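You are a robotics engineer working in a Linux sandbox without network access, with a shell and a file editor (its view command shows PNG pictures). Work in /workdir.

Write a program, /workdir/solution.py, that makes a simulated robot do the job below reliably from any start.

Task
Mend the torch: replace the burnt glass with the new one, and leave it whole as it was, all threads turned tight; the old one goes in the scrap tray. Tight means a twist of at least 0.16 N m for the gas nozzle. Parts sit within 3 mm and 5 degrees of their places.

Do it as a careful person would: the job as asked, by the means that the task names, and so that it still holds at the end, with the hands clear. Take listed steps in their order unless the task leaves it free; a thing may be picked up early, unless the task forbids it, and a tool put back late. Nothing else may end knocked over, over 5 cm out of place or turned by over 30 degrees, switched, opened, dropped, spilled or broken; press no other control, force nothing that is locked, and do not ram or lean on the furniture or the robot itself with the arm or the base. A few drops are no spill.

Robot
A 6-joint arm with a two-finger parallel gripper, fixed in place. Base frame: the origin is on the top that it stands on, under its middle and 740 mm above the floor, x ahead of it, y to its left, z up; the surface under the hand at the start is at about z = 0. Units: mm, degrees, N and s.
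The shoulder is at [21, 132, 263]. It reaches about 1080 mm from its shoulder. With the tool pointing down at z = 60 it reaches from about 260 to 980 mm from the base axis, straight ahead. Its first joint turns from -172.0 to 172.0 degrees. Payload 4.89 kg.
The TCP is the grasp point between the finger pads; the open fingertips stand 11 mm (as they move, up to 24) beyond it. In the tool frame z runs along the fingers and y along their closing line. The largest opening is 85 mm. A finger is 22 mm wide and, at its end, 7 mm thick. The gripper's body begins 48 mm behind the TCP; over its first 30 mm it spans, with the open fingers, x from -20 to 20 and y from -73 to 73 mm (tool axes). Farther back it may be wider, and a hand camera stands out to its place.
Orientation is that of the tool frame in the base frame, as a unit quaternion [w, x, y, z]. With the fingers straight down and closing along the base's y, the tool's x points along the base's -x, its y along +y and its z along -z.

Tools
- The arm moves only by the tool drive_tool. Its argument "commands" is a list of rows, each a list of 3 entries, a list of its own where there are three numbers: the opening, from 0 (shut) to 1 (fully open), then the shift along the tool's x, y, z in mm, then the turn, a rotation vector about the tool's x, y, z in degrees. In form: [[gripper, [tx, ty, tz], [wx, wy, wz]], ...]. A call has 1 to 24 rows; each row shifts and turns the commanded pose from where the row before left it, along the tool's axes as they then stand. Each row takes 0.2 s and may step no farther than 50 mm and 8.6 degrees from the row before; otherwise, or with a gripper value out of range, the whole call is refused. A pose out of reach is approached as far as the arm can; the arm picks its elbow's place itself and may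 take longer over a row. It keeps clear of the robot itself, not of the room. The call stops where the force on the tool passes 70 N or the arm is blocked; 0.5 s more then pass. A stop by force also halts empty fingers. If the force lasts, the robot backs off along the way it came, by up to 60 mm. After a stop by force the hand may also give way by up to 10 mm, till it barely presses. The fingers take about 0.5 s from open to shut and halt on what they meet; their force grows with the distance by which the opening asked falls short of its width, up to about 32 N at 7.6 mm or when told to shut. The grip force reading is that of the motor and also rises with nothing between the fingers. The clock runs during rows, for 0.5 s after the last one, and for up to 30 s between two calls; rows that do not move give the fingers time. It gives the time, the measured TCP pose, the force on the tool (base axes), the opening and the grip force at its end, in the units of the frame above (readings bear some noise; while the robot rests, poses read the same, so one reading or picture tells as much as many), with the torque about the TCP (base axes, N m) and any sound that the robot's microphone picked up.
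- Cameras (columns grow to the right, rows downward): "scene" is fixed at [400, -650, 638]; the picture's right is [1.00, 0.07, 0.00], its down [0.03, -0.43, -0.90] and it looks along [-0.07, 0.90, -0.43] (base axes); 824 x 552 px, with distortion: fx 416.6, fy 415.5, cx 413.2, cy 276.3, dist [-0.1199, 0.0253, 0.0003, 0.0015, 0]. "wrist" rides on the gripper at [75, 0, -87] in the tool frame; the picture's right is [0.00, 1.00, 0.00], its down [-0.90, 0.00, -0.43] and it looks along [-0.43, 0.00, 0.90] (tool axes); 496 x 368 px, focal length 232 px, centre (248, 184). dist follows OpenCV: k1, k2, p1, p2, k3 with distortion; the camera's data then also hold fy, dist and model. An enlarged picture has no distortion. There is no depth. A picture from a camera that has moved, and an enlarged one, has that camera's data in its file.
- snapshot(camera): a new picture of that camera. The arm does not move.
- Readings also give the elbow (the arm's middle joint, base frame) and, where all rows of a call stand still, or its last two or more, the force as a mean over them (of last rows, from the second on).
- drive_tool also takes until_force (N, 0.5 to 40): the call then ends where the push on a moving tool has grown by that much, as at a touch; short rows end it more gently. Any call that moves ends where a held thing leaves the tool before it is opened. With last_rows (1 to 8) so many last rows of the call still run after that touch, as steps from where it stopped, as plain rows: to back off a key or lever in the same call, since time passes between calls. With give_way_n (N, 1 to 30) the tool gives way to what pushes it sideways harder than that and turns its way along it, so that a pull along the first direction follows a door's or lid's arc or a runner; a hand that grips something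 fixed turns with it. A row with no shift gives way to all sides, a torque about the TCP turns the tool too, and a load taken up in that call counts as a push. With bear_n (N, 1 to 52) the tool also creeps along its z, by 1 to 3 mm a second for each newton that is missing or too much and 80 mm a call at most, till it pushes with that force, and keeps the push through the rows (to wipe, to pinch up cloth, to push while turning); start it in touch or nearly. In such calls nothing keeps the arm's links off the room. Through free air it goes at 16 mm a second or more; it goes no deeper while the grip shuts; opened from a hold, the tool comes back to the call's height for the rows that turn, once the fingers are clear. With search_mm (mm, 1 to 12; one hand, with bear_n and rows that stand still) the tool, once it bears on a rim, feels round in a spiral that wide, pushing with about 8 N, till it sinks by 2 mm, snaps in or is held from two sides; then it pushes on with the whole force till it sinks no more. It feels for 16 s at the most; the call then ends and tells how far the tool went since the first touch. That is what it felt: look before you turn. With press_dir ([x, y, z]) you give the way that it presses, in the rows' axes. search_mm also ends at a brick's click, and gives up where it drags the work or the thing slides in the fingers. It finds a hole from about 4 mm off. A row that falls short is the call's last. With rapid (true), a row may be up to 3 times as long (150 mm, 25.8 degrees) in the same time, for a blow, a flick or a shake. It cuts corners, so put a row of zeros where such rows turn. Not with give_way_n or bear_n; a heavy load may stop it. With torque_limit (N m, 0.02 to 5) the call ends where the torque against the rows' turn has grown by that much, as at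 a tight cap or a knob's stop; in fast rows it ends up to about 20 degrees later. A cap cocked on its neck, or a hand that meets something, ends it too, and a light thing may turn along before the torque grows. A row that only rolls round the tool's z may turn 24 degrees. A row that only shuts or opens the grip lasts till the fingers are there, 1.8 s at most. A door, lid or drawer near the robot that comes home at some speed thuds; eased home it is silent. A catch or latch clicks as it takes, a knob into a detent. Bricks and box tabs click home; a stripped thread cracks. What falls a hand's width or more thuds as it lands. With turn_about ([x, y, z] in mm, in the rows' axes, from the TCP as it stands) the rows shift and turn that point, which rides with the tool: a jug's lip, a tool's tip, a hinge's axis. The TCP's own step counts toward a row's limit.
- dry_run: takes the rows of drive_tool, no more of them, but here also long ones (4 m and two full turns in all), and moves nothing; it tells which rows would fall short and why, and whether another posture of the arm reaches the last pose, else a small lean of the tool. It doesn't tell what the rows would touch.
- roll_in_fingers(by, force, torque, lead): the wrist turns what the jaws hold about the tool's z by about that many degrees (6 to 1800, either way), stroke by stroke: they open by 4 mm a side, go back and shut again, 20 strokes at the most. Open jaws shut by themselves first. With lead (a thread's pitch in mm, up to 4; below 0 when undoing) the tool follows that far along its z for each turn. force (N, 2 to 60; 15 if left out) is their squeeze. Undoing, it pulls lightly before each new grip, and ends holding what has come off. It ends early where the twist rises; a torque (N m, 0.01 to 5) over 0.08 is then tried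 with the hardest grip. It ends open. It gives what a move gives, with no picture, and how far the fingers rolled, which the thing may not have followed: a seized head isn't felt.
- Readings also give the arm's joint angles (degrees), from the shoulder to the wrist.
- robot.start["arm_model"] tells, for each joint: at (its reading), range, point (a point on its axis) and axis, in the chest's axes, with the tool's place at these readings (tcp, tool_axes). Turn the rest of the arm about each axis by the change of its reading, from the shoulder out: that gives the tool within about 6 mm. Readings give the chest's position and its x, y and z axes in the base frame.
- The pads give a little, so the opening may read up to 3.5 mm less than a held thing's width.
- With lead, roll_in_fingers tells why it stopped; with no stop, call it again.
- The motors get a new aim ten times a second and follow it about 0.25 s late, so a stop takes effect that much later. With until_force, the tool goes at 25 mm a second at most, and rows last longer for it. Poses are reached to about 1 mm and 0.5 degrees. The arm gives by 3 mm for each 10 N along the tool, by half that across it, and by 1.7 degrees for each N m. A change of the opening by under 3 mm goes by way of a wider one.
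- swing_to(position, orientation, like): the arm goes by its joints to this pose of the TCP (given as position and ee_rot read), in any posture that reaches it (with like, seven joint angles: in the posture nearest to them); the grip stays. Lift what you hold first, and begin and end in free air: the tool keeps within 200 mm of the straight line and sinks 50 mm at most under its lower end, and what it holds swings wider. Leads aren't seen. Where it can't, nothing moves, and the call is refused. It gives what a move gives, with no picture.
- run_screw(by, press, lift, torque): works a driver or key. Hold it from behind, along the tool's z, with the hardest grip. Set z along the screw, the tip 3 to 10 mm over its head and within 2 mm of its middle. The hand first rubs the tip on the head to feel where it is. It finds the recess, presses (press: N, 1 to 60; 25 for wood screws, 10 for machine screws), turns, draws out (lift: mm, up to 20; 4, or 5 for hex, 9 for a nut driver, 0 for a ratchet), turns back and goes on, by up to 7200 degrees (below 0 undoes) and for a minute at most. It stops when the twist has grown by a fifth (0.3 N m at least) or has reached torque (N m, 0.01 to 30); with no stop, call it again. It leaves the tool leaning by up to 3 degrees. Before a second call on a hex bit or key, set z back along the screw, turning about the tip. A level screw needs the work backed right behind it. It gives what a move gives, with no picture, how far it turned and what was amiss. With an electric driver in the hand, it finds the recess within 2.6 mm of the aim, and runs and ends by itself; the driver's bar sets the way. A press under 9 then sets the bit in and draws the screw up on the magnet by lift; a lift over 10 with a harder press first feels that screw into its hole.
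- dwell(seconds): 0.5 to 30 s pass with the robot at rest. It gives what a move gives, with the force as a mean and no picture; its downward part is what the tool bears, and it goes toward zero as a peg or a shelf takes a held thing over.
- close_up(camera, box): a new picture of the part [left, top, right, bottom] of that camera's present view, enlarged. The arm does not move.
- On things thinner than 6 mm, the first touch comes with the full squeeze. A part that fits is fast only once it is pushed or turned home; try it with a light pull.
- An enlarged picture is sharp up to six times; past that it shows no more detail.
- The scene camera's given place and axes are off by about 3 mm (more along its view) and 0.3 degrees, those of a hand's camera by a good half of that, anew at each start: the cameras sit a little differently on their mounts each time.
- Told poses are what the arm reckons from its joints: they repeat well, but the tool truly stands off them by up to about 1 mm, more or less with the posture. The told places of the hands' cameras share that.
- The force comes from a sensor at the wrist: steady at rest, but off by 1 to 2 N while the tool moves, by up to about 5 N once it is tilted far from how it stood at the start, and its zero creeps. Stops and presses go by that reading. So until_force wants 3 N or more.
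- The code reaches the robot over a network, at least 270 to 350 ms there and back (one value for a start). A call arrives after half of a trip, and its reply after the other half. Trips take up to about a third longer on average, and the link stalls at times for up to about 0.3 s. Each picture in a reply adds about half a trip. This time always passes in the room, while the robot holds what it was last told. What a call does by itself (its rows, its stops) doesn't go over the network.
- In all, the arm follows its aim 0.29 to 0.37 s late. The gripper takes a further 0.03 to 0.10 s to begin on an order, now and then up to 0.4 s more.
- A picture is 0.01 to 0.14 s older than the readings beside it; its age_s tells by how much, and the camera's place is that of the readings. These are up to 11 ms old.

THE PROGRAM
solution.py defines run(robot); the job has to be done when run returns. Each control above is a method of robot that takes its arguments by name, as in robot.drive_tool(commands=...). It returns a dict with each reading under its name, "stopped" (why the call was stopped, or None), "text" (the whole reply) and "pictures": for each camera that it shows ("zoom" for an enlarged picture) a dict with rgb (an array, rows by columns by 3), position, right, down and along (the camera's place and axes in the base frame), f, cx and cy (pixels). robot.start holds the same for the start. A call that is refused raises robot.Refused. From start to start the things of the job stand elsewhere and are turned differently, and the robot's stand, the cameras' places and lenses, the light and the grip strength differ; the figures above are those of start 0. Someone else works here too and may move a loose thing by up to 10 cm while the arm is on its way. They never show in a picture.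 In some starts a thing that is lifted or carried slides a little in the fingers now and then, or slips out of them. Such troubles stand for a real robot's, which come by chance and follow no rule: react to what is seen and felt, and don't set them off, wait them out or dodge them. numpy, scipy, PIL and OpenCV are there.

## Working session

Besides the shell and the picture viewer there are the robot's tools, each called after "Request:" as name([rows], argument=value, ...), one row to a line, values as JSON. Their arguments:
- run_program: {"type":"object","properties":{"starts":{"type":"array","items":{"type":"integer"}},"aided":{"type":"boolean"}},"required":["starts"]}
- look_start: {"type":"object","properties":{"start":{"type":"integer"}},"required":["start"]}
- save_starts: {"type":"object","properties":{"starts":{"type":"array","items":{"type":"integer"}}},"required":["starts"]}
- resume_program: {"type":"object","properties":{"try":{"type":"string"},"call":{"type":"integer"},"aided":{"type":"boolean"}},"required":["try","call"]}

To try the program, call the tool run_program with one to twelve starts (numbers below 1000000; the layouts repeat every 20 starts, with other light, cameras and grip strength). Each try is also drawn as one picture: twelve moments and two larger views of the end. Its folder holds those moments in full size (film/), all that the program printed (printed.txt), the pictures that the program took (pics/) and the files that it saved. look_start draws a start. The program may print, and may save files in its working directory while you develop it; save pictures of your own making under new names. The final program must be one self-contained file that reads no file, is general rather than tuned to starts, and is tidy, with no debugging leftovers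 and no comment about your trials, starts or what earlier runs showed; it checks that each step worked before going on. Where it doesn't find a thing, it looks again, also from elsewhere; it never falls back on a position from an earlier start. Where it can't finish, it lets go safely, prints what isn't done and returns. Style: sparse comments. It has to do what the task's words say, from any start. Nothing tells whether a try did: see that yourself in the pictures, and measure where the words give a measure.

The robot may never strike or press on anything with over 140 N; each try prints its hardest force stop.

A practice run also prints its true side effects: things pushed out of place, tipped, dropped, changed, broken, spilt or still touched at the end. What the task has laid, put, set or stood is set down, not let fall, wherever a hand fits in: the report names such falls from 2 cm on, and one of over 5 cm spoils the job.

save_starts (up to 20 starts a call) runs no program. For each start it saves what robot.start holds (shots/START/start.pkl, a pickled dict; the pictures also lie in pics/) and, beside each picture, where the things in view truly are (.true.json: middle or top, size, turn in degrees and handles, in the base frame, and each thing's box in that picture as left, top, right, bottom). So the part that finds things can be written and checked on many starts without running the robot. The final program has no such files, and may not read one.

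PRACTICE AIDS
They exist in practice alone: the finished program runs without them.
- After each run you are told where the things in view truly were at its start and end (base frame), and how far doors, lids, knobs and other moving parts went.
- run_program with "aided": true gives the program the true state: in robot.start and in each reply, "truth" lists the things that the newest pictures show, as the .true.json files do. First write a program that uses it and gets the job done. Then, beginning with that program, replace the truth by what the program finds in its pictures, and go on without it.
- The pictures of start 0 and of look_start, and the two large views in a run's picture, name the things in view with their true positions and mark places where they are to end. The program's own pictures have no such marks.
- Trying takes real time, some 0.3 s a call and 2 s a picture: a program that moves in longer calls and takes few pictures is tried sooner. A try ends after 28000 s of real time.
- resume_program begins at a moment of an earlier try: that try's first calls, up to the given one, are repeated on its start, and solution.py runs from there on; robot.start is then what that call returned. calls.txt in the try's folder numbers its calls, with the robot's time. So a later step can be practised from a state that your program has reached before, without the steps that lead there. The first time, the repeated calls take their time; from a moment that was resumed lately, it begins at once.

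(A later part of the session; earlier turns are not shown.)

View /workdir/runs/036_start90219/film.png

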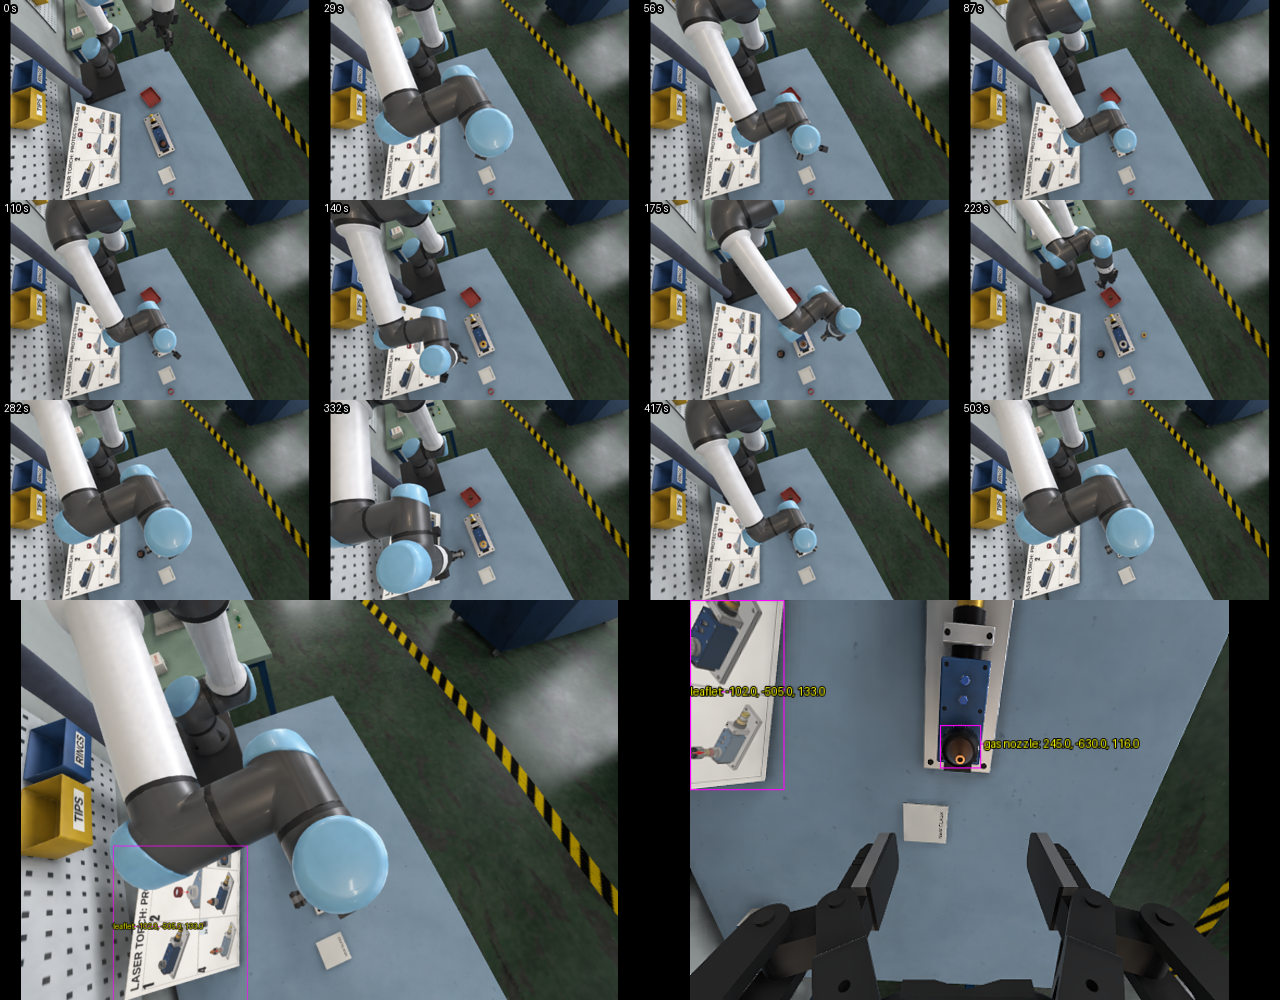

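```bash
cd /workdir && ls runs/036_start90219/film && python3 - <<'E'
from PIL import Image
import glob
fs=sorted(glob.glob('runs/036_start90219/film/*'))
print(fs)
for f in fs: print(f, Image.open(f).size)
E
cat runs/036_start1015/printed.txt
```

```text
00_0s.png
01_29s.png
02_56s.png
03_87s.png
04_110s.png
05_140s.png
06_175s.png
07_223s.png
08_282s.png
09_332s.png
10_417s.png
11_503s.png
['runs/036_start90219/film/00_0s.png', 'runs/036_start90219/film/01_29s.png', 'runs/036_start90219/film/02_56s.png', 'runs/036_start90219/film/03_87s.png', 'runs/036_start90219/film/04_110s.png', 'runs/036_start90219/film/05_140s.png', 'runs/036_start90219/film/06_175s.png', 'runs/036_start90219/film/07_223s.png', 'runs/036_start90219/film/08_282s.png', 'runs/036_start90219/film/09_332s.png', 'runs/036_start90219/film/10_417s.png', 'runs/036_start90219/film/11_503s.png']
runs/036_start90219/film/00_0s.png (640, 400)
runs/036_start90219/film/01_29s.png (640, 400)
runs/036_start90219/film/02_56s.png (640, 400)
runs/036_start90219/film/03_87s.png (640, 400)
runs/036_start90219/film/04_110s.png (640, 400)
runs/036_start90219/film/05_140s.png (640, 400)
runs/036_start90219/film/06_175s.png (640, 400)
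runs/036_start90219/film/07_223s.png (640, 400)
runs/036_start90219/film/08_282s.png (640, 400)
runs/036_start90219/film/09_332s.png (640, 400)
runs/036_start90219/film/10_417s.png (640, 400)
runs/036_start90219/film/11_503s.png (640, 400)
While taking off the gas ring: the brass gas ring slipped out of the fingers.
While taking off the gas ring: the brass gas ring slipped out of the fingers.
While taking off the gas ring: the brass gas ring isn't between the fingers.
While taking off the gas ring: the brass gas ring slipped out of the fingers.
While taking off the gas ring: the brass gas ring slipped out of the fingers.
While fitting the new glass: the new glass slipped out of the fingers.
While fitting the gas ring: the brass gas ring slipped out of the fingers.
The torch is mended.
```

View /workdir/runs/036_start1015/film.png

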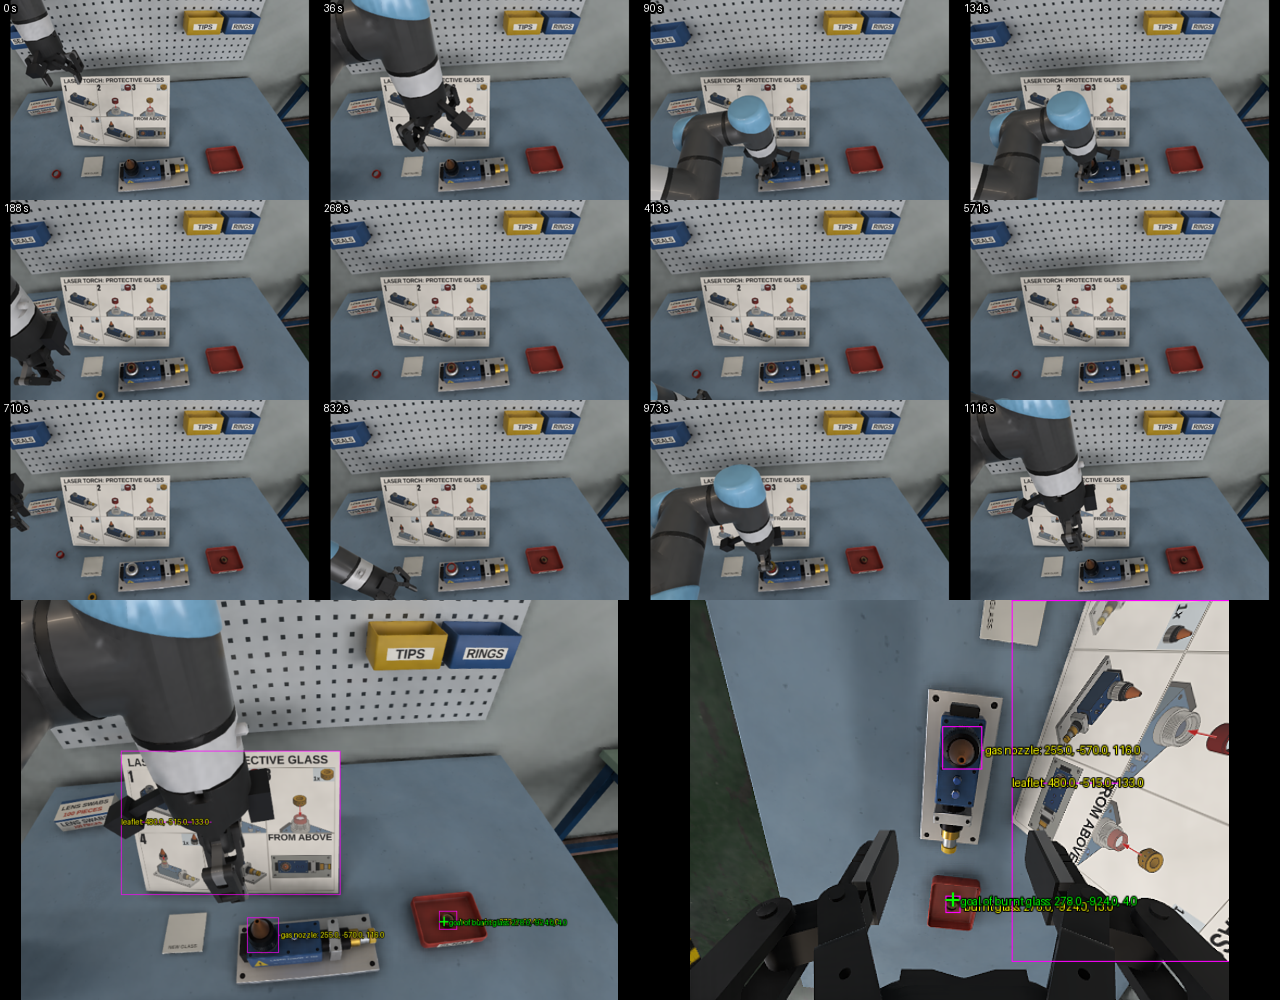

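```bash
cd /workdir && sed -n 1,420p solution.py
```

```text
"""Replace the protective glass of the laser torch.

The gas nozzle, the gas ring and the burnt glass come off in turn; the new glass, the ring and
the nozzle go back on. Each part is found by fitting its shape to the hand camera's pictures.
Base frame, mm and degrees. A part's pose is the middle of its foot and its axis.
"""
from collections import namedtuple
from contextlib import suppress
from itertools import chain

import cv2
import numpy as np
from scipy import ndimage
from scipy.optimize import least_squares
from scipy.spatial.transform import Rotation

UP = np.array([0.0, 0.0, 1.0])
ZERO = np.zeros(3)
DOWN = np.diag([-1.0, 1.0, -1.0])

HIGH = 320          # the fingers clear everything on the bench
OVER = 200          # the fingers clear the whole torch
NEAR = 60           # close looks are taken from this far behind a grasp
REACH = (260, 980)
HIGH_REACH = (400, 960)
WRIST_LIMIT = 160
PITCH = 1.5
TIGHT = 0.3         # N m
THREAD = 4.7        # how far the nozzle sinks as it is screwed on
TRAY_SIZE, TRAY_FLOOR, TRAY_RIM = np.array([100, 130]), 4, 25

# The torch as blocks, measured from its neck: first and last x, half width, top.
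TORCH = ((-60, 200, 55, 10), (-46, 130, 30, 70), (45, 85, 9, 80), (130, 215, 21, 62))
NECK_RADIUS, NECK_TOP = 24, 88

Pose = namedtuple("Pose", "foot axis")
Fit = namedtuple("Fit", "pose edges area")


class Mishap(Exception):
    """The step went wrong and can be begun again."""


class Trouble(Exception):
    """The job can't go on."""


def unit(v):
    return v / np.maximum(np.linalg.norm(v, axis=-1, keepdims=True), 1e-9)


def turn(vector):
    return Rotation.from_rotvec(np.array(vector, float), degrees=True).as_matrix()


def turn_vector(matrix):
    return Rotation.from_matrix(matrix).as_rotvec(degrees=True)


def angle(a, b):
    return np.degrees(np.arccos(np.clip(unit(a) @ unit(b), -1, 1)))


def align(a, b):
    """The least rotation that takes direction a to b."""
    normal = np.cross(a, b)
    if np.linalg.norm(normal) < 1e-9:
        normal = np.cross(a, [1, 0.3, 0.1])
    return turn(unit(normal) * angle(a, b))


def wrap(degrees):
    return (degrees + 180) % 360 - 180


def heading(degrees):
    return np.array([np.cos(np.radians(degrees)), np.sin(np.radians(degrees)), 0.0])


def bearing(v):
    return np.degrees(np.arctan2(v[1], v[0]))


def facing(direction):
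    """The tool pointing down, with its camera side toward that direction."""
    return turn(UP * (bearing(direction) - 180)) @ DOWN


def toppled(pose):
    return angle(pose.axis, UP) > 35


def pitch(axis):
    """How far an axis in the tool's frame leans from upright toward the camera."""
    return np.degrees(np.arctan2(axis[0], -axis[2]))


def at(point, z):
    return np.array([point[0], point[1], z], float)


def apart(a, b):
    return np.hypot(a[..., 0] - b[..., 0], a[..., 1] - b[..., 1])


def ramp(x, zero, one):
    return np.clip((x - zero) / (one - zero), 0, 1)


def grid(centre, half, pitch):
    """A square of points on the table."""
    x, y = np.meshgrid(*[np.arange(-half, half + 1, pitch)] * 2)
    return np.stack([centre[0] + x, centre[1] + y, np.zeros(x.shape)], -1)


def peaks(points, score, spacing, count):
    """The points of a grid with the highest positive scores, kept that far apart."""
    for _ in range(count):
        if score.max() > 0:
            best = points.reshape(-1, 3)[score.argmax()]
            score = score * (apart(points, best) >= spacing)
            yield best


# ---------------------------------------------------------------- pictures

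def camera_axes(picture):
    return np.c_[picture["right"], picture["down"], picture["along"]]


class Blob:
    """The least rectangle round some level points."""

    def __init__(self, points):
        centre, sides, slope = cv2.minAreaRect(points[:, :2].astype(np.float32))
        order = np.argsort(sides)
        self.centre, self.sides = at(centre, points[0, 2]), np.array(sides)[order]
        self.axes = np.array([heading(slope), heading(slope + 90)])[order]

    def depth(self, points):
        """How far inside the points are."""
        return (self.sides / 2 - np.abs((points - self.centre) @ self.axes.T)).min(-1)


class View:
    """A picture with the place and axes of its camera."""

    def __init__(self, picture, origin, axes):
        self.origin, self.axes = np.array(origin, float), axes
        self.focal = np.array([picture["f"], picture.get("fy", picture["f"])])
        self.centre = np.array([picture["cx"], picture["cy"]]) - 0.5
        self.dist = np.array(picture.get("dist", np.zeros(5)), float)
        self.rgb = cv2.GaussianBlur(picture["rgb"].astype(np.float32), (0, 0), 0.7)
        self.size = np.array(self.rgb.shape[1::-1])
        self.colour = colour_maps(self.rgb)

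    def project(self, points):
        local = (np.asarray(points, float) - self.origin) @ self.axes
        flat = local[..., :2] / np.maximum(local[..., 2:], 1e-3)
        if self.dist.any():
            k1, k2, p1, p2, k3 = self.dist
            x, y = np.moveaxis(np.clip(flat, -3, 3), -1, 0)
            rr = x * x + y * y
            gain = 1 + rr * (k1 + rr * (k2 + rr * k3))
            flat = np.stack([x * gain + 2 * p1 * x * y + p2 * (rr + 2 * x * x),
                             y * gain + 2 * p2 * x * y + p1 * (rr + 2 * y * y)], -1)
        return np.clip(flat * self.focal + self.centre, -1e4, 1e4)

    def rays(self, pixels):
        flat = (np.asarray(pixels, float) - self.centre) / self.focal
        if self.dist.any():
            flat = cv2.undistortPoints(flat.reshape(-1, 1, 2), np.eye(3), self.dist).reshape(flat.shape)
        return unit(np.concatenate([flat, np.ones_like(flat[..., :1])], -1)) @ self.axes.T

    def on_plane(self, pixels, z):
        rays = self.rays(pixels)
        return self.origin + rays * (z - self.origin[2]) / np.minimum(rays[..., 2:], -1e-3)

    def shows(self, pixels, margin=0):
        return ((pixels >= margin) & (pixels <= self.size - 1 - margin)).all(-1)

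    def end_on(self, pose):
        return abs(unit(self.origin - pose.foot) @ pose.axis) > np.cos(np.radians(15))

    def mm_per_pixel(self, point):
        return (point - self.origin) @ self.axes[:, 2] / self.focal[0]

    def match(self, colour, points):
        """How well the picture has that colour at a two-dimensional array of points."""
        ahead = unit(points - self.origin) @ self.axes[:, 2] > 0.4
        return sample(self.colour[colour], self.project(points)) * ahead

    def blobs(self, colour, z):
        """The patches of a colour, measured as if they lay at height z."""
        mask = (self.colour[colour] > 0.4).astype(np.uint8)
        mask = cv2.morphologyEx(mask, cv2.MORPH_CLOSE, np.ones((3, 3)))
        for contour in cv2.findContours(mask, cv2.RETR_EXTERNAL, cv2.CHAIN_APPROX_NONE)[0]:
            if len(contour) >= 8:
                yield Blob(self.on_plane(contour[:, 0], z))


def sample(image, pixels):
    """The image at a two-dimensional array of pixels; zero outside."""
    return cv2.remap(image, pixels.astype(np.float32), None, cv2.INTER_LINEAR)


def table_round(views, point, half):
    """The share of a square round the point in which any of the views shows table."""
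    return np.max([view.match("table", grid(point, half, 6)) for view in views], 0).mean()


def colour_maps(rgb):
    """For each material, how well each pixel matches it (0 to 1)."""
    hue, sat, value = cv2.split(cv2.cvtColor(rgb, cv2.COLOR_RGB2HSV))
    hue = wrap(hue - 120) + 120
    sat = sat * value / (value + 12)
    bright = max(np.percentile(value[::4, ::4], 70), 70)

    def band(low, high, soft):
        return ramp(hue, low - soft, low + soft) * ramp(hue, high + soft, high - soft)

    maps = {
        "red": band(-30, 13, 4) * ramp(sat, 0.15, 0.4),
        "bright copper": band(11, 34, 3) * ramp(sat, 0.15, 0.4),
        "dull copper": band(8, 42, 4) * ramp(sat, 0.04, 0.18) * ramp(value / bright, 0.85, 0.62),
        "brass": band(32, 75, 3) * ramp(sat, 0.12, 0.35),
        "tan": band(17, 45, 4) * ramp(sat, 0.2, 0.4),
        "blue": band(195, 245, 6) * ramp(sat, 0.4, 0.52),
        "table": band(172, 240, 8) * ramp(sat, 0.04, 0.09) * ramp(sat, 0.5, 0.42)
        * ramp(value / bright, 0.3, 0.45),
        "pale": ramp(sat, 0.22, 0.14) * (1 - band(172, 240, 8) * ramp(sat, 0.05, 0.11))
        * ramp(value / bright, 0.55, 0.8),
        "black": ramp(value / bright, 0.62, 0.35) * ramp(sat * value, 35, 20),
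    }
    maps["copper"] = np.maximum(maps["bright copper"], maps["dull copper"])
    shade = 1.5 * np.log(value + 10)
    maps["brass bore"] = maps["brass"] - shade
    maps["copper bore"] = maps["copper"] - shade
    maps["ember"] = maps["red"] * ramp(value / bright, 1.5, 0.65)
    maps["rust"] = np.minimum(maps["red"] + maps["tan"], 1)
    maps["pane"] = ramp(sat, 0.42, 0.3) * ramp(value / bright, 0.25, 0.45)
    maps["soot"] = np.maximum(maps["tan"], maps["black"])
    maps["dark"] = ramp(value / bright, 2, 0)
    maps["clear"] = np.zeros_like(value)
    return {name: image.astype(np.float32) for name, image in maps.items()}


# ---------------------------------------------------------------- round parts

def merit(fit):
    return fit.edges * (1 + fit.area) / 2


def is_good(fit):
    return fit.area > 0.5 and fit.edges > np.interp(fit.area, (0.75, 0.9), (0.5, 0.36))


class Part:
    """A solid of revolution.

    profile: its section, as corners (radius, height, material from there on)
    grip: the TCP's height over its foot; waist: where it is held when toppled
    seat: its foot's height in the torch; entry: the height at which it first meets the torch
    lying: its lean when toppled; hue: the colour by which it is spotted
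    backdrop: a colour so like its own that any edge against it counts
    """

    def __init__(self, name, colours, profile, grip, seat, entry, waist, lying=90, hue=None, backdrop=None):
        self.name, self.colours, self.hue, self.backdrop = name, colours, hue or colours[0], backdrop
        self.grip, self.seat, self.entry, self.waist, self.lying = grip, seat, entry, waist, lying
        self.materials = ["clear"] + sorted({p[2] for p in profile})
        self.faces = [(*a[:2], *b[:2], self.materials.index(a[2])) for a, b in zip(profile, profile[1:])]
        self.faint = np.array([m in ("clear", "black", "brass bore") for m in self.materials])
        self.rims = sorted({p[:2] for p in profile if p[0] > 0})
        self.radius = max(r for r, _ in self.rims)
        self.height = max(z for _, z in self.rims)
        self.opening = (2 * self.radius + 17) / 85

    def middle(self, pose):
        return pose.foot + pose.axis * self.height / 2

    def posed(self, middle, axis):
        return Pose(middle - axis * self.height / 2, axis)

    def lowest(self, pose):
        lean = np.hypot(*pose.axis[:2])
        return pose.foot[2] + min(z * pose.axis[2] - r * lean for r, z in self.rims)

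    def resting(self, point, axis):
        """The pose on the table with its middle over that point."""
        pose = self.posed(at(point, 0), axis)
        return Pose(pose.foot - UP * self.lowest(pose), axis)

    def grasp_point(self, pose, rotation):
        waist = pose.foot + pose.axis * self.waist
        if not toppled(pose):
            return waist - rotation[:, 2] * (self.grip - self.waist)
        point = waist - rotation[:, 2] * 13
        return at(point, max(point[2], self.lowest(pose) + 28))

    def grasps(self, pose):
        """The rotations of the hand in which the fingers close squarely on the part."""
        level = unit(np.cross(UP, pose.axis + [1e-6, 0, 0]))
        lines = [turn(pose.axis * a) @ level for a in range(0, 360, 12)]
        if self.height < self.radius * 2:
            lines += [pose.axis, -pose.axis]
        for y in lines:
            z = unit(y * y[2] - UP)
            rotation = np.c_[np.cross(y, z), y, z]
            for slant in (0, -9, 9, -20, 20, -35, 35, -pitch(rotation.T @ pose.axis)):
                slanted = rotation @ turn([0, slant, 0])
                if abs(y[2]) < 0.62 and angle(slanted[:, 2], -UP) < 46:
                    yield slanted

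    def cast(self, view, pose, pixels):
        """The material that each pixel's ray meets first."""
        frame = align(UP, pose.axis)
        o = (view.origin - pose.foot) @ frame
        d = view.rays(pixels) @ frame
        nearest = np.full(d.shape[:-1], np.inf)
        found = np.zeros(d.shape[:-1], int)
        with np.errstate(all="ignore"):
            for r0, z0, r1, z1, material in self.faces:
                if z0 == z1:
                    t = (z0 - o[2]) / d[..., 2]
                    r = np.hypot(o[0] + t * d[..., 0], o[1] + t * d[..., 1])
                    hits = [(t, (r - r0) * (r - r1) <= 0)]
                else:
                    k = (r1 - r0) / (z1 - z0)
                    q = r0 + k * (o[2] - z0)
                    a = d[..., 0] ** 2 + d[..., 1] ** 2 - (k * d[..., 2]) ** 2
                    b = d[..., :2] @ o[:2] - k * q * d[..., 2]
                    root = np.sqrt(b * b - a * (o[:2] @ o[:2] - q * q))
                    hits = [(t, (o[2] + t * d[..., 2] - z0) * (o[2] + t * d[..., 2] - z1) <= 0)
                            for t in ((-b - root) / a, (-b + root) / a)]
                for t, within in hits:
                    first = within & (t > 0) & (t < nearest)
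                    nearest[first], found[first] = t[first], material
        return found

    def outline(self, view, pose):
        """Where the picture should change material: points, image normals, both materials."""
        frame = align(UP, pose.axis)
        eye = (view.origin - pose.foot) @ frame
        points, tangents = [], []
        for r, z in self.rims:
            a = np.linspace(0, 2 * np.pi, int(30 + 3 * r), endpoint=False)
            points.append(np.c_[r * np.cos(a), r * np.sin(a), z + 0 * a])
            tangents.append(np.c_[-np.sin(a), np.cos(a), 0 * a])
        for r0, z0, r1, z1, _ in self.faces:
            if abs(z1 - z0) < 3:
                continue
            grazing = (r0 + (r1 - r0) / (z1 - z0) * (eye[2] - z0)) / max(np.hypot(*eye[:2]), 1e-6)
            for side in (-1, 1) if abs(grazing) < 1 else ():
                out = heading(bearing(eye) + side * np.degrees(np.arccos(grazing)))
                a, b = r0 * out + z0 * UP, r1 * out + z1 * UP
                t = np.linspace(0.08, 0.92, int(abs(z1 - z0) / 2))[:, None]
                points.append(a + t * (b - a))
                tangents.append(unit(b - a) + 0 * t)
        points = pose.foot + np.vstack(points) @ frame.T
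        pixels = view.project(points)
        along = unit(view.project(points + 0.05 * np.vstack(tangents) @ frame.T) - pixels)
        normals = along[:, ::-1] * [1, -1]
        hair = 0.06 / view.mm_per_pixel(self.middle(pose))
        behind, ahead = self.cast(view, pose, pixels + np.array([-hair, hair])[:, None, None] * normals)
        keep = (behind != ahead) & view.shows(pixels, 4)
        return points[keep], normals[keep], behind[keep], ahead[keep]

    def edges(self, view, pose, reach):
        """Outline points, their normals, the nearby edges' pixels, whether each was seen,
        and how surely it should have been."""
        points, normals, behind, ahead = self.outline(view, pose)
        due = np.where(self.faint[behind] & self.faint[ahead], 0.25, 1.0)
        if len(points) < 12:
            return points, normals, normals, np.zeros(len(points), bool), due
        pixels = view.project(points)
        steps = np.arange(-np.ceil(reach) - 3, np.ceil(reach) + 3.1, 0.5)
        lines = pixels[:, None] + steps[:, None] * normals[:, None]
        maps = np.array([sample(view.colour[m], lines) for m in self.materials])
        index = np.arange(len(points))
        match = maps[behind, index] - maps[ahead, index]
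        change = np.clip(match[:, 1:-9] - match[:, 9:-1], 0, 1)
        if self.backdrop:
            like = sample(view.colour[self.backdrop], lines)
            change += like[:, 1:-9] * (behind == 0)[:, None] + like[:, 9:-1] * (ahead == 0)[:, None]
        rgb = sample(view.rgb, lines)
        contrast = np.linalg.norm(rgb[:, 3:-7] - rgb[:, 7:-3], axis=-1)
        steps = steps[5:-5]
        score = contrast * ramp(change, 0.1, 0.5) * np.exp(-0.5 * (steps / reach) ** 2)
        best = np.clip(score.argmax(1), 1, len(steps) - 2)
        for _ in range(2):
            uphill = np.array([contrast[index, best + k] for k in (-1, 0, 1)]).argmax(0) - 1
            best = np.clip(best + uphill, 1, len(steps) - 2)
        a, b, c = (contrast[index, best + k] for k in (-1, 0, 1))
        shift = steps[best] + 0.5 * np.clip((a - c) / np.minimum(2 * (a - 2 * b + c), -1e-6), -1, 1)
        return points, normals, pixels + shift[:, None] * normals, score.max(1) > 4, due

    def fit(self, view, pose, within=3.0, trust=10.0, lean=20.0):
        """Pull the pose onto the picture's edges; trust (mm) and lean (degrees) say how far
        the given pose may be off, within how far off its outline may look (mm)."""
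        start, start_axis = self.middle(pose), pose.axis
        middle, axis = start, start_axis
        scale = view.mm_per_pixel(middle)
        prior = 1 / np.repeat([trust, lean], 3) ** 2
        share = 0.0
        for reach in np.maximum(np.array([1, 0.7, 0.45, 0.3, 0.15, 0.1]) * within / scale, 2):
            points, normals, targets, seen, due = self.edges(view, self.posed(middle, axis), reach)
            if seen.sum() < 12:
                return Fit(self.posed(middle, axis), 0.0, 0.0)
            points, normals, targets = points[seen], normals[seen], targets[seen]
            for _ in range(4):
                pixels = view.project(points)
                miss = ((targets - pixels) * normals).sum(1)
                slope = np.stack([((view.project(points + 0.01 * e) - pixels) * normals).sum(1) * 100
                                  for e in np.eye(3)], 1)
                slope = np.c_[slope, np.radians(np.cross(points - middle, slope))]
                weight = 0.5 / (1 + (miss / (0.35 * reach)) ** 2) ** 2
                drift = np.r_[middle - start, turn_vector(align(start_axis, axis))]
                normal = (slope.T * weight) @ slope + np.diag(prior)
                normal[3:, 3:] += 10 * np.outer(axis, axis)
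```

```bash
cd /workdir && sed -n 420,900p solution.py
```

```text
                normal[3:, 3:] += 10 * np.outer(axis, axis)
                step = np.linalg.solve(normal, (slope.T * weight) @ miss - prior * drift)
                points = (points - middle) @ turn(step[3:]).T + middle + step[:3]
                middle, axis = middle + step[:3], turn(step[3:]) @ axis
            share = due[seen] @ (np.abs(miss) < max(1.2, 0.3 / scale)) / due.sum()
        pose = self.posed(middle, axis)
        return Fit(pose, share, self.overlap(view, pose))

    def best_fit(self, view, poses, spread, lean=10.0, allowed=lambda pose: True):
        """The best fit from the given poses and from spread mm round each of them.
        A fit that changes the lean has to be clearly better than one that keeps it."""
        shifts = [ZERO] + [spread * view.axes @ heading(a) for a in range(0, 360, 60)]
        starts = [Pose(pose.foot + shift, pose.axis) for pose in poses for shift in shifts]
        fits = []
        for give in (0.3, lean):
            tries = [self.fit(view, pose, spread, lean=give) for pose in starts]
            fits.append(max((fit for fit in tries if allowed(fit.pose)), key=merit,
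                            default=Fit(poses[0], 0.0, 0.0)))
        best = fits[1] if merit(fits[1]) > merit(fits[0]) + 0.05 else fits[0]
        finer = self.fit(view, best.pose, 1.0, lean=lean)
        return finer if best.edges and merit(finer) > merit(best) - 0.03 else best

    def overlap(self, view, pose):
        """The least share of any of the part's own colours that the picture bears out."""
        middle = self.middle(pose)
        half = np.hypot(self.radius, self.height / 2) / view.mm_per_pixel(middle)
        steps = np.linspace(-half, half, 36)
        pixels = view.project(middle) + np.stack(np.meshgrid(steps, steps), -1)
        found = self.cast(view, pose, pixels)
        shares = []
        for colour in self.colours:
            own = (found == self.materials.index(colour)) & view.shows(pixels)
            if own.sum() > 25:
                shares.append(float(sample(view.colour[colour], pixels)[own].mean()))
        return min(shares, default=0.0)

    def guesses(self, view, point):
        """The ways of resting that would put the part's own colour round that point's pixel."""
        pixel = view.project(point)
        steps = np.linspace(-2.4, 2.4, 50) * self.radius / view.mm_per_pixel(point)
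        pixels = pixel + np.stack(np.meshgrid(steps, steps), -1)
        axes = [UP, -UP] + [turn(heading(a) * self.lying) @ UP for a in range(0, 360, 30)]
        for pose in [self.resting(point, axis) for axis in axes] + [Pose(UP * self.seat, UP)]:
            z = self.middle(pose)[2]
            pose = self.posed(view.on_plane(pixel, z), pose.axis)
            own = pixels[self.cast(view, pose, pixels) == self.materials.index(self.colours[0])]
            if len(own):
                yield self.posed(view.on_plane(2 * pixel - (own.min(0) + own.max(0)) / 2, z), pose.axis)


def glass(name, rim, pane, **looks):
    profile = [(0, 5, pane), (10.9, 5, rim), (10.9, 0, rim), (14, 0, rim), (14.9, 1.8, rim),
               (14.9, 18, rim), (10.9, 18, rim), (10.9, 13, pane), (0, 13, pane)]
    return Part(name, (rim, pane), profile, grip=32.5, seat=82, entry=88, waist=9, **looks)


NEW_GLASS = glass("new glass", "red", "pane")
BURNT_GLASS = glass("burnt glass", "ember", "soot", hue="rust", backdrop="red")
GAS_RING = Part("brass gas ring", ("brass",),
                [(7.9, 0, "brass"), (10.7, 0, "brass"), (10.7, 5, "brass"), (14.9, 5, "brass"),
                 (15, 16.8, "brass"), (14.5, 17.5, "brass"), (7.9, 17.5, "brass bore"), (7.9, 0, "brass")],
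                grip=31, seat=94.6, entry=100, waist=11)
NOZZLE = Part("gas nozzle", ("copper", "black"),
              [(0, 30, "black"), (20.3, 30, "black"), (20.3, 0, "black"), (23.9, 0, "black"),
               (23.9, 21.7, "black"), (22.4, 22, "black"), (20.9, 34, "black"), (17, 37.1, "black"),
               (14.6, 37.1, "copper"), (14.6, 42.9, "copper"), (4.44, 72, "copper"),
               (2.86, 72, "copper bore"), (2.86, 60, "copper bore"), (0, 60, "copper")],
              grip=29, seat=80, entry=112, waist=13, lying=114, hue="bright copper")


# ---------------------------------------------------------------- the arm

def hand_shape(part):
    """Points on the outside of the hand, in the tool's axes, as it takes that part."""
    opening = 85 * part.opening
    points = [(x, side * (width / 2 + y), np.interp(width, (30, 49, 64, 85), (23.5, 21, 17, 11)))
              for width in (opening, 2 * part.radius) for x in (-11, 0, 11) for side in (-1, 1) for y in (0, 8)]
    for back in (0, 15, 30, 48):
        half_x, half_y = np.interp(back, (10, 48), (11, 20)), np.interp(back, (10, 48), (opening / 2 + 9, 73))
        points += [(x, y, -back) for x in (-half_x, 0, half_x)
                   for y in np.linspace(-half_y, half_y, 9 if back == 48 else 2)]
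    points += [45 * heading(a) - UP * back for a in range(0, 360, 45) for back in (90, 170, 250)]
    points += [(x, y, -72) for x in (55, 70, 85, 100) for y in (-40, -20, 0, 20, 40)]
    return np.array(points)


def righting(axis):
    """For a part with this axis in the tool's frame, how far the tool is to lean as it puts it
    down: so that it comes to stand, or at least to lie if it was upside down."""
    lean = pitch(axis) * (abs(axis[1]) < 0.5)
    return np.clip(lean, -35, 60) if -45 < lean < 97 else lean - 90 if 120 < lean < 155 else 0


class Arm:
    """Moves the hand along arcs round the base, minding the range of the wrist."""

    def __init__(self, robot):
        self.robot, self.state, self.opening = robot, robot.start, 1.0
        model = robot.start["arm_model"]
        joints, tcp = np.array(model["point"]), np.array(model["tcp"])
        self.hub = joints[0] + robot.start["chest position"]
        self.sideways = (tcp - joints[0]) @ model["axis"][1]
        self.span = np.linalg.norm(joints[3] - joints[0]) + np.linalg.norm(joints[4] - joints[3])
        self.link, self.tool = apart(joints[5], joints[6]), joints[5, 2] - tcp[2]
        self.aim = self.upright(self.position, self.wrist)
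        self.part = self.grasp = None       # what is held, and its pose in the tool's axes
        self.width = None                   # the opening at which it is held
        self.doubt = 0.0                    # how much lower it may hang than is known

    @property
    def position(self):
        return np.array(self.state["position"], float)

    @property
    def rotation(self):
        return Rotation.from_quat(np.roll(self.state["ee_rot"], -1)).as_matrix()

    @property
    def wrist(self):
        return self.state["joint angles"][-1]

    @property
    def holding(self):
        return self.opening == 0 and self.state["gripper_width"] > 12

    @property
    def held_pose(self):
        return Pose(self.position + self.rotation @ self.grasp.foot, self.rotation @ self.grasp.axis)

    def hold(self, part, pose):
        self.part, self.width, self.doubt = part, self.state["gripper_width"], 0.0
        self.grasp = Pose(self.rotation.T @ (pose.foot - self.position), self.rotation.T @ pose.axis)

    def lose_track(self):
        self.width = self.state["gripper_width"] if self.holding else None
        self.doubt = 0.7 * self.part.height

    def swing(self, point):
        """The first joint's angle with the hand over that point."""
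        return bearing(point - self.hub) - np.degrees(np.arcsin(self.sideways / apart(point, self.hub)))

    def upright(self, point, wrist=0.0):
        return turn(UP * (self.swing(point) - wrist)) @ DOWN

    def wrist_for(self, point, rotation):
        return wrap(self.swing(point) - bearing(-rotation[:, 0]))

    def leant(self, point, rotation):
        """The rotation, leant outward as far as it takes to reach the point."""
        ahead = self.link + np.sqrt(self.span ** 2 - (point[2] + self.tool - self.hub[2]) ** 2)
        lacking = apart(point, self.hub) - np.hypot(ahead, self.sideways) + 12
        lean = np.degrees(np.arcsin(np.clip(lacking / self.tool, 0, 0.6)))
        return turn(heading(self.swing(point) - 90) * lean) @ rotation

    def reaches(self, point, margin=0):
        reach = apart(point, self.hub)
        return (reach > REACH[0] + margin) & (reach < REACH[1] - margin)

    def nearest(self, point, reach):
        """The nearest point within that span of distances from the hub."""
        distance = np.clip(apart(point, self.hub), *reach)
        return at(self.hub + distance * heading(bearing(point - self.hub)), point[2])

    def rows(self, steps):
        return [[self.opening, np.asarray(shift, float).tolist(), np.asarray(spin, float).tolist()]
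                for shift, spin in steps]

    def drive(self, steps, **options):
        """Run (shift, turn) steps in the tool's axes; true if the call was stopped."""
        self.state = self.robot.drive_tool(commands=self.rows(steps), **options)
        if self.width and abs(self.state["gripper_width"] - self.width) > 4:
            self.lose_track()
            raise Mishap(f"the {self.part.name} slipped {'in' if self.holding else 'out of'} the fingers")
        return bool(self.state["stopped"])

    def grip(self, opening):
        if opening != self.opening:
            self.opening, self.width = opening, None
            self.drive([(ZERO, ZERO)] * 2)

    def path(self, target, rotation, step, spin=8):
        """The points and rotations on the way to a pose."""
        ends = []
        for point, frame in ((self.position, self.rotation), (target, rotation)):
            tilt = align(-UP, frame[:, 2])
            ends.append(np.r_[apart(point, self.hub), bearing(point - self.hub), point[2],
                              turn_vector(tilt.T @ frame @ DOWN)[2], turn_vector(tilt)])
        change = ends[1] - ends[0]
        wrist = self.wrist + self.swing(target) - self.swing(self.position) - wrap(change[3])
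        change[3] = wrap(change[3]) + 360 * np.sign(wrist) * (abs(wrist) > 180)
        arc = np.radians(change[1]) * max(ends[0][0], ends[1][0])
        count = int(max(np.linalg.norm([change[0], arc, change[2]]) / step,
                        (abs(change[3]) + np.linalg.norm(change[4:])) / spin)) + 1
        return [(at(self.hub + q[0] * heading(q[1]), q[2]), turn(q[4:]) @ turn(UP * q[3]) @ DOWN)
                for q in np.linspace(ends[0], ends[0] + change, count + 1)]

    def plan(self, target, rotation, step, spin=8):
        poses = self.path(target, rotation, step, spin)
        return [(a.T @ (q - p), turn_vector(a.T @ b)) for (p, a), (q, b) in zip(poses, poses[1:])]

    def can_approach(self, target, rotation):
        rotation = self.leant(target, rotation)
        steps = self.plan(target - NEAR * rotation[:, 2], rotation, 100, 30)[:23] + [(UP * (NEAR + 3), ZERO)]
        return "fall short" not in self.robot.dry_run(commands=self.rows(steps))["text"]

    def move(self, target, rotation=None, guard=None, step=45, roughly=False):
        """Go to a pose, or roughly: as far as the arm can. With a guard (N) it ends at a touch,
        and then returns true."""
        if rotation is not None:
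            self.aim = rotation
        for _ in range(6):
            steps = self.plan(target, self.leant(target, self.aim), min(step, 30) if self.holding else step)
            if guard:
                if self.drive(steps[:24], until_force=guard):
                    return True
            elif self.drive((steps + [(ZERO, ZERO)])[:24]):
                raise Mishap("the hand met something")
            if len(steps) <= 24 and (roughly or np.linalg.norm(self.position - target) < 5):
                return False
        raise Mishap("the hand can't get there")

    def rise(self, z, guard=None):
        """Straight up. Close to the base the arm lacks the room for that, and ends farther out."""
        top = at(self.position, z)
        if z == HIGH and apart(top, self.hub) < HIGH_REACH[0]:
            self.rise(OVER)
            top = self.nearest(top, HIGH_REACH)
        return self.position[2] < z - 5 and self.move(top, guard=guard, roughly=True)

    def travel(self, target, rotation, height, guard=None):
        """Up to a clear height, across, and down again, the last with that guard."""
        height = max(height, target[2])
        if apart(self.position, target) > 15 or angle(self.rotation[:, 0], rotation[:, 0]) > 15:
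            self.rise(height)
            self.move(at(target, height), rotation, roughly=True)
        if np.linalg.norm(self.position - target) > 3 or rotation is not self.aim:
            if self.move(target, rotation, guard, roughly=True):
                raise Mishap("something is in the way of the hand")

    def settle(self, target, rotation, within, point=ZERO):
        """Bring a point of the tool over the target, coming in from one side against the play."""
        self.aim = rotation
        back = rotation.T @ (6 * UP + 2.5 * heading(self.swing(target) + 90))
        for _ in range(4):
            if np.linalg.norm((target - self.position - self.rotation @ point) * [1, 1, 0.3]) < within:
                break
            miss = self.rotation.T @ (target - self.position - rotation @ point)
            self.drive([(miss + back, turn_vector(self.rotation.T @ rotation)), (ZERO, ZERO),
                        (-back / 2, ZERO), (-back / 2, ZERO), (ZERO, ZERO)])

    def roll(self, wrist, step=22.0, lead=0.0, **options):
        """Turn the wrist to that angle, following a thread's lead; true if it was stopped."""
        change = wrist - self.wrist
        count = int(abs(change) / step) + 1
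        steps = [(UP * lead * change / count / 360, UP * change / count)] * count
        stopped = any(self.drive(steps[i:i + 24], **options) for i in range(0, count, 24))
        self.aim = align(self.rotation[:, 2], -UP) @ self.rotation
        return stopped


# ---------------------------------------------------------------- the cameras

class Eyes:
    """Takes pictures. The hand camera's place follows from the TCP and its mount."""

    def __init__(self, arm):
        self.arm, self.robot = arm, arm.robot
        self.lens = picture = arm.state["pictures"]["wrist"]
        self.offset = camera_axes(picture).T @ (picture["position"] - arm.position)
        self.mount = arm.rotation.T @ camera_axes(picture)
        self.twist = np.eye(3)

    def view(self, reply, name):
        picture = reply["pictures"][name]
        axes = camera_axes(picture) @ self.twist
        return View(picture, self.arm.position + axes @ self.offset, axes)

    def scene(self):
        picture = self.robot.snapshot(camera="scene")["pictures"]["scene"]
        return View(picture, picture["position"], camera_axes(picture))

    def wide(self):
        return self.view(self.robot.snapshot(camera="wrist"), "wrist")

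    def close(self, point, radius):
        """An enlarged picture of so many mm round a point."""
        local = (self.arm.rotation @ self.mount).T @ (point - self.arm.position) - self.offset
        scale = self.lens["f"] / max(local[2], 40)
        size = np.array(self.lens["rgb"].shape[1::-1])
        half = size * np.clip(radius * scale / size[1], 1 / 12, 1 / 2)
        centre = np.clip(local[:2] * scale + [self.lens["cx"], self.lens["cy"]], half, size - half)
        box = np.r_[centre - half, centre + half].round().astype(int).tolist()
        return self.view(self.robot.close_up(camera="wrist", box=box), "zoom")

    def measure(self, part, pose, spread=3.0, lean=10.0, either_way=False):
        """The part's pose from a close picture, or None if it isn't about there."""
        self.last = view = self.close(part.middle(pose), 1.6 * part.radius + 2 * spread)
        fit = part.best_fit(view, [pose], spread, lean)
        if either_way:
            flipped = part.best_fit(view, [part.posed(part.middle(pose), -pose.axis)], spread, lean)
            if merit(flipped) > merit(fit) + (0.2 if view.end_on(flipped.pose) else 0.04):
                fit = flipped
        return fit.pose if is_good(fit) else None

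    def calibrate(self, sightings, z):
        """Correct the mount so that (view, point) sightings of one point, at about that
        height, agree. Returns the point."""
        def misses(x):
            out = [x[:3] / 2.5, x[3:6] / 0.25, [(x[8] - z) / 0.7]]
            for view, point in sightings:
                seen = view.axes.T @ (point - view.origin)
                tcp = view.origin - view.axes @ self.offset
                due = (view.axes @ turn(x[3:6])).T @ (x[6:] - tcp) - self.offset - x[:3]
                out += [(due[:2] / due[2] - seen[:2] / seen[2]) * seen[2] / 0.2,
                        [(due[2] - seen[2]) * (250 / seen[2]) ** 2]]
            return np.concatenate(out)

        x = least_squares(misses, np.r_[np.zeros(6), sightings[-1][1]], loss="soft_l1").x
        self.offset, self.twist = self.offset + x[:3], self.twist @ turn(x[3:6])
        return x[6:]


# ---------------------------------------------------------------- the bench

class Bench:
    """What is known of the bench, and how to look for things on it."""

    def __init__(self, arm, eyes):
        self.arm, self.eyes = arm, eyes
        self.neck = None        # where the torch's axis meets the table
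        self.lengthwise = None
        self.tray = None
        self.overviews = []
        self.known = {}         # where each part was last seen or left
        self.mishaps = []       # poses of the hand at which something went wrong

    def seat(self, part):
        return Pose(at(self.neck, part.seat), UP)

    def in_torch(self, pose):
        return apart(pose.foot, self.neck) < 6 and 70 < pose.foot[2] < 105 and angle(pose.axis, UP) < 12

    def look_from(self, point):
        """A picture from high up. Away from the torch there may be walls: the hand feels its way."""
        arm = self.arm
        point = arm.nearest(at(point, HIGH), HIGH_REACH)
        guard = 10 if self.neck is None or apart(point, self.neck) > 280 else None
        arm.rise(HIGH)
        start = arm.position
        if arm.move(point, arm.upright(point), guard, roughly=True):
            arm.move(arm.position + 30 * unit(start - arm.position), arm.rotation, roughly=True)
        return self.eyes.wide()

    def is_over(self, point, within):
        return apart(self.arm.nearest(point, HIGH_REACH), self.arm.position) < within

    def sweep(self, views, near):
        """Lookouts over open table that between them cover the reach, the nearest first."""
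        points = [at(self.arm.hub, 0) + r * heading(a) for a in range(-120, 121, 20) for r in (480, 800)]
        points = [point for point in points if table_round(views, point, 100) > 0.7]
        return sorted(points, key=lambda point: apart(point, near))

    def torch_guesses(self, view):
        """Places at which a view from the side shows copper above black above blue."""
        points = grid(self.arm.hub, REACH[1], 5)
        score = self.arm.reaches(points).astype(float)
        for colour, heights in (("bright copper", (121, 129, 137)), ("black", (88, 98, 108))):
            score *= np.mean([view.match(colour, points + UP * z) for z in heights], 0)
        score *= 0.05 + ndimage.uniform_filter(view.match("blue", points + UP * 45), 21)
        return peaks(points, score, 120, 3)

    def survey(self):
        """Find the torch, then look at it from all round to calibrate the hand camera."""
        arm, eyes, scene = self.arm, self.eyes, self.eyes.scene()
        for lookout in chain(self.torch_guesses(scene), self.sweep([scene], arm.position)):
            pose = self.pick_out(NOZZLE, self.look_from(lookout), lookout)
            if pose:
                break
        else:
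            raise Trouble("the torch is nowhere to be seen")
        sightings, self.overviews = [], []
        for height, wrists in ((HIGH, (135, 45, -45, -135)), (OVER - 15, (-135, -45, 45, 135))):
            for wrist in wrists:
                arm.travel(at(pose.foot, height), arm.upright(pose.foot, wrist), height)
                if height == HIGH:
                    self.overviews.append(eyes.wide())
                seen = eyes.measure(NOZZLE, Pose(at(pose.foot, NOZZLE.seat), UP), 4, lean=0.3)
                if seen:
                    pose = pose if sightings else seen
                    sightings.append((eyes.last, NOZZLE.middle(seen)))
            if len(sightings) < (3 if height == HIGH else 6):
                raise Mishap("the nozzle isn't seen clearly")
        self.neck = at(eyes.calibrate(sightings, NOZZLE.seat + NOZZLE.height / 2), 0)
        self.lengthwise = max(map(heading, range(360)), key=self.torch_match)
        self.known = {part: self.seat(part) for part in (NOZZLE, GAS_RING, BURNT_GLASS)}

    def torch_match(self, direction):
        """How well the overviews bear out a torch that points that way."""
        def share(colour, xs, y, z):
            points = self.neck + np.array([[direction * x + np.cross(UP, direction) * side * y + UP * z
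                                            for x in xs] for side in (-1, 1)])
            return np.mean([view.match(colour, points) for view in self.overviews])

        edge = range(60, 200, 10)
        plate = share("table", edge, 60, 10) - share("table", edge, 50, 10)
        return plate + share("blue", range(40, 90, 10), 20, 68)

    def torch_heights(self, points, margin):
        x = (points - self.neck) @ self.lengthwise
        y = np.abs((points - self.neck) @ np.cross(UP, self.lengthwise))
        tops = [top * (x > first - margin) * (x < last + margin) * (y < half + margin)
                for first, last, half, top in TORCH]
        return np.max(tops + [NECK_TOP * (apart(points, self.neck) < NECK_RADIUS + margin)], 0)

    def heights(self, points, margin, part):
        """The height of the torch, the tray and all parts but this one near each point."""
        depth = self.tray.depth(points)
        tops = [self.torch_heights(points, margin), TRAY_FLOOR * (depth > 0),
                TRAY_RIM * (np.abs(depth - 2) < 3 + margin)]
        for other, pose in self.known.items():
            if other is not part:
                middle = other.middle(pose)
                tops.append((middle[2] + other.height / 2) * (apart(points, middle) < other.radius + margin))
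        return np.max(tops, 0)

    def travel(self, target, rotation, height, guard=None):
        """Go across at that height, or high up if the way leads by some large thing or unseen ground."""
        points = grid(self.neck, 900, 10)
        flat = np.max([view.match(colour, points) for view in self.overviews for colour in ("table", "red")], 0)
        large = ndimage.binary_opening((flat < 0.5) & (self.torch_heights(points, 30) == 0), np.ones((11, 11)))
        way = np.array([point for point, _ in self.arm.path(target, rotation, 20)])
        room = apart(way[:, None], points[large]).min(1, initial=np.inf)
        wanted = np.clip(np.minimum(apart(way, way[0]), apart(way, way[-1])) / 2, 0, 70)
        self.arm.travel(target, rotation, HIGH if (room < wanted).any() else height, guard)

    def lookouts(self, colour, sizes, near):
        """Places from which to look for a thing with a patch of that colour and size."""
        def patches(views):
            found = [blob.centre for view in views for blob in view.blobs(colour, 10)
                     if sizes[0] < blob.sides[1] < sizes[1] and self.arm.reaches(blob.centre, -40)
                     and table_round([view], blob.centre, blob.sides[1] / 2 + 55) > 0.25]
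            return sorted(found, key=lambda point: apart(point, self.neck if near is None else near))[:8]

        def places():
            yield from patches(self.overviews) if near is None else [near]
            scene = self.eyes.scene()
            yield from patches([scene])
            yield self.neck
            yield from self.sweep(self.overviews + [scene], self.neck)

        visited = []
        for place in places():
            if all(apart(place, other) > 50 for other in visited):
                visited.append(place)
                yield place

    def plausible(self, part, pose, view):
        low, middle = part.lowest(pose), part.middle(pose)
        if self.neck is None:
            return abs(low - part.seat) < 15 and not toppled(pose)
        if part is GAS_RING:        # brass that showed while the ring was still covered is something else
            sight = np.array([[view.on_plane(view.project(middle), z) for z in range(0, 70, 5)]])
            if np.mean([overview.match("brass", sight) for overview in self.overviews], 0).max() > 0.4:
                return False
        return self.torch_heights(middle, -5) - 18 < low < self.heights(middle, part.radius, part) + 22

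    def pick_out(self, part, view, near):
        """The part's rough pose, if it is one of the patches of its colour in this view."""
        size = 2 * part.radius
        points = [blob.centre for blob in view.blobs(part.hue, part.height / 2)
                  if 7.5 < blob.sides[1] < 2.2 * size and self.arm.reaches(blob.centre, -60)
                  and table_round([view], blob.centre, 120) > 0.15]
        if part is BURNT_GLASS:     # red on red: it is the only detail on the tray's floor
            floor = grid(self.tray.centre, 70, 2) + UP * 22
            detail = np.abs(ndimage.gaussian_laplace(view.match("dark", floor), 0.7))
            detail = ndimage.gaussian_filter(detail * (self.tray.depth(floor) > 13), 5)
            points = [p for p in points if self.tray.depth(p) < -12] + list(peaks(floor, detail, 9, 2))
        fits = []
        for point in sorted(points, key=lambda point: apart(point, near))[:5]:
            close = self.eyes.close(point, 2.2 * size)
            guesses = list(part.guesses(close, point))
```

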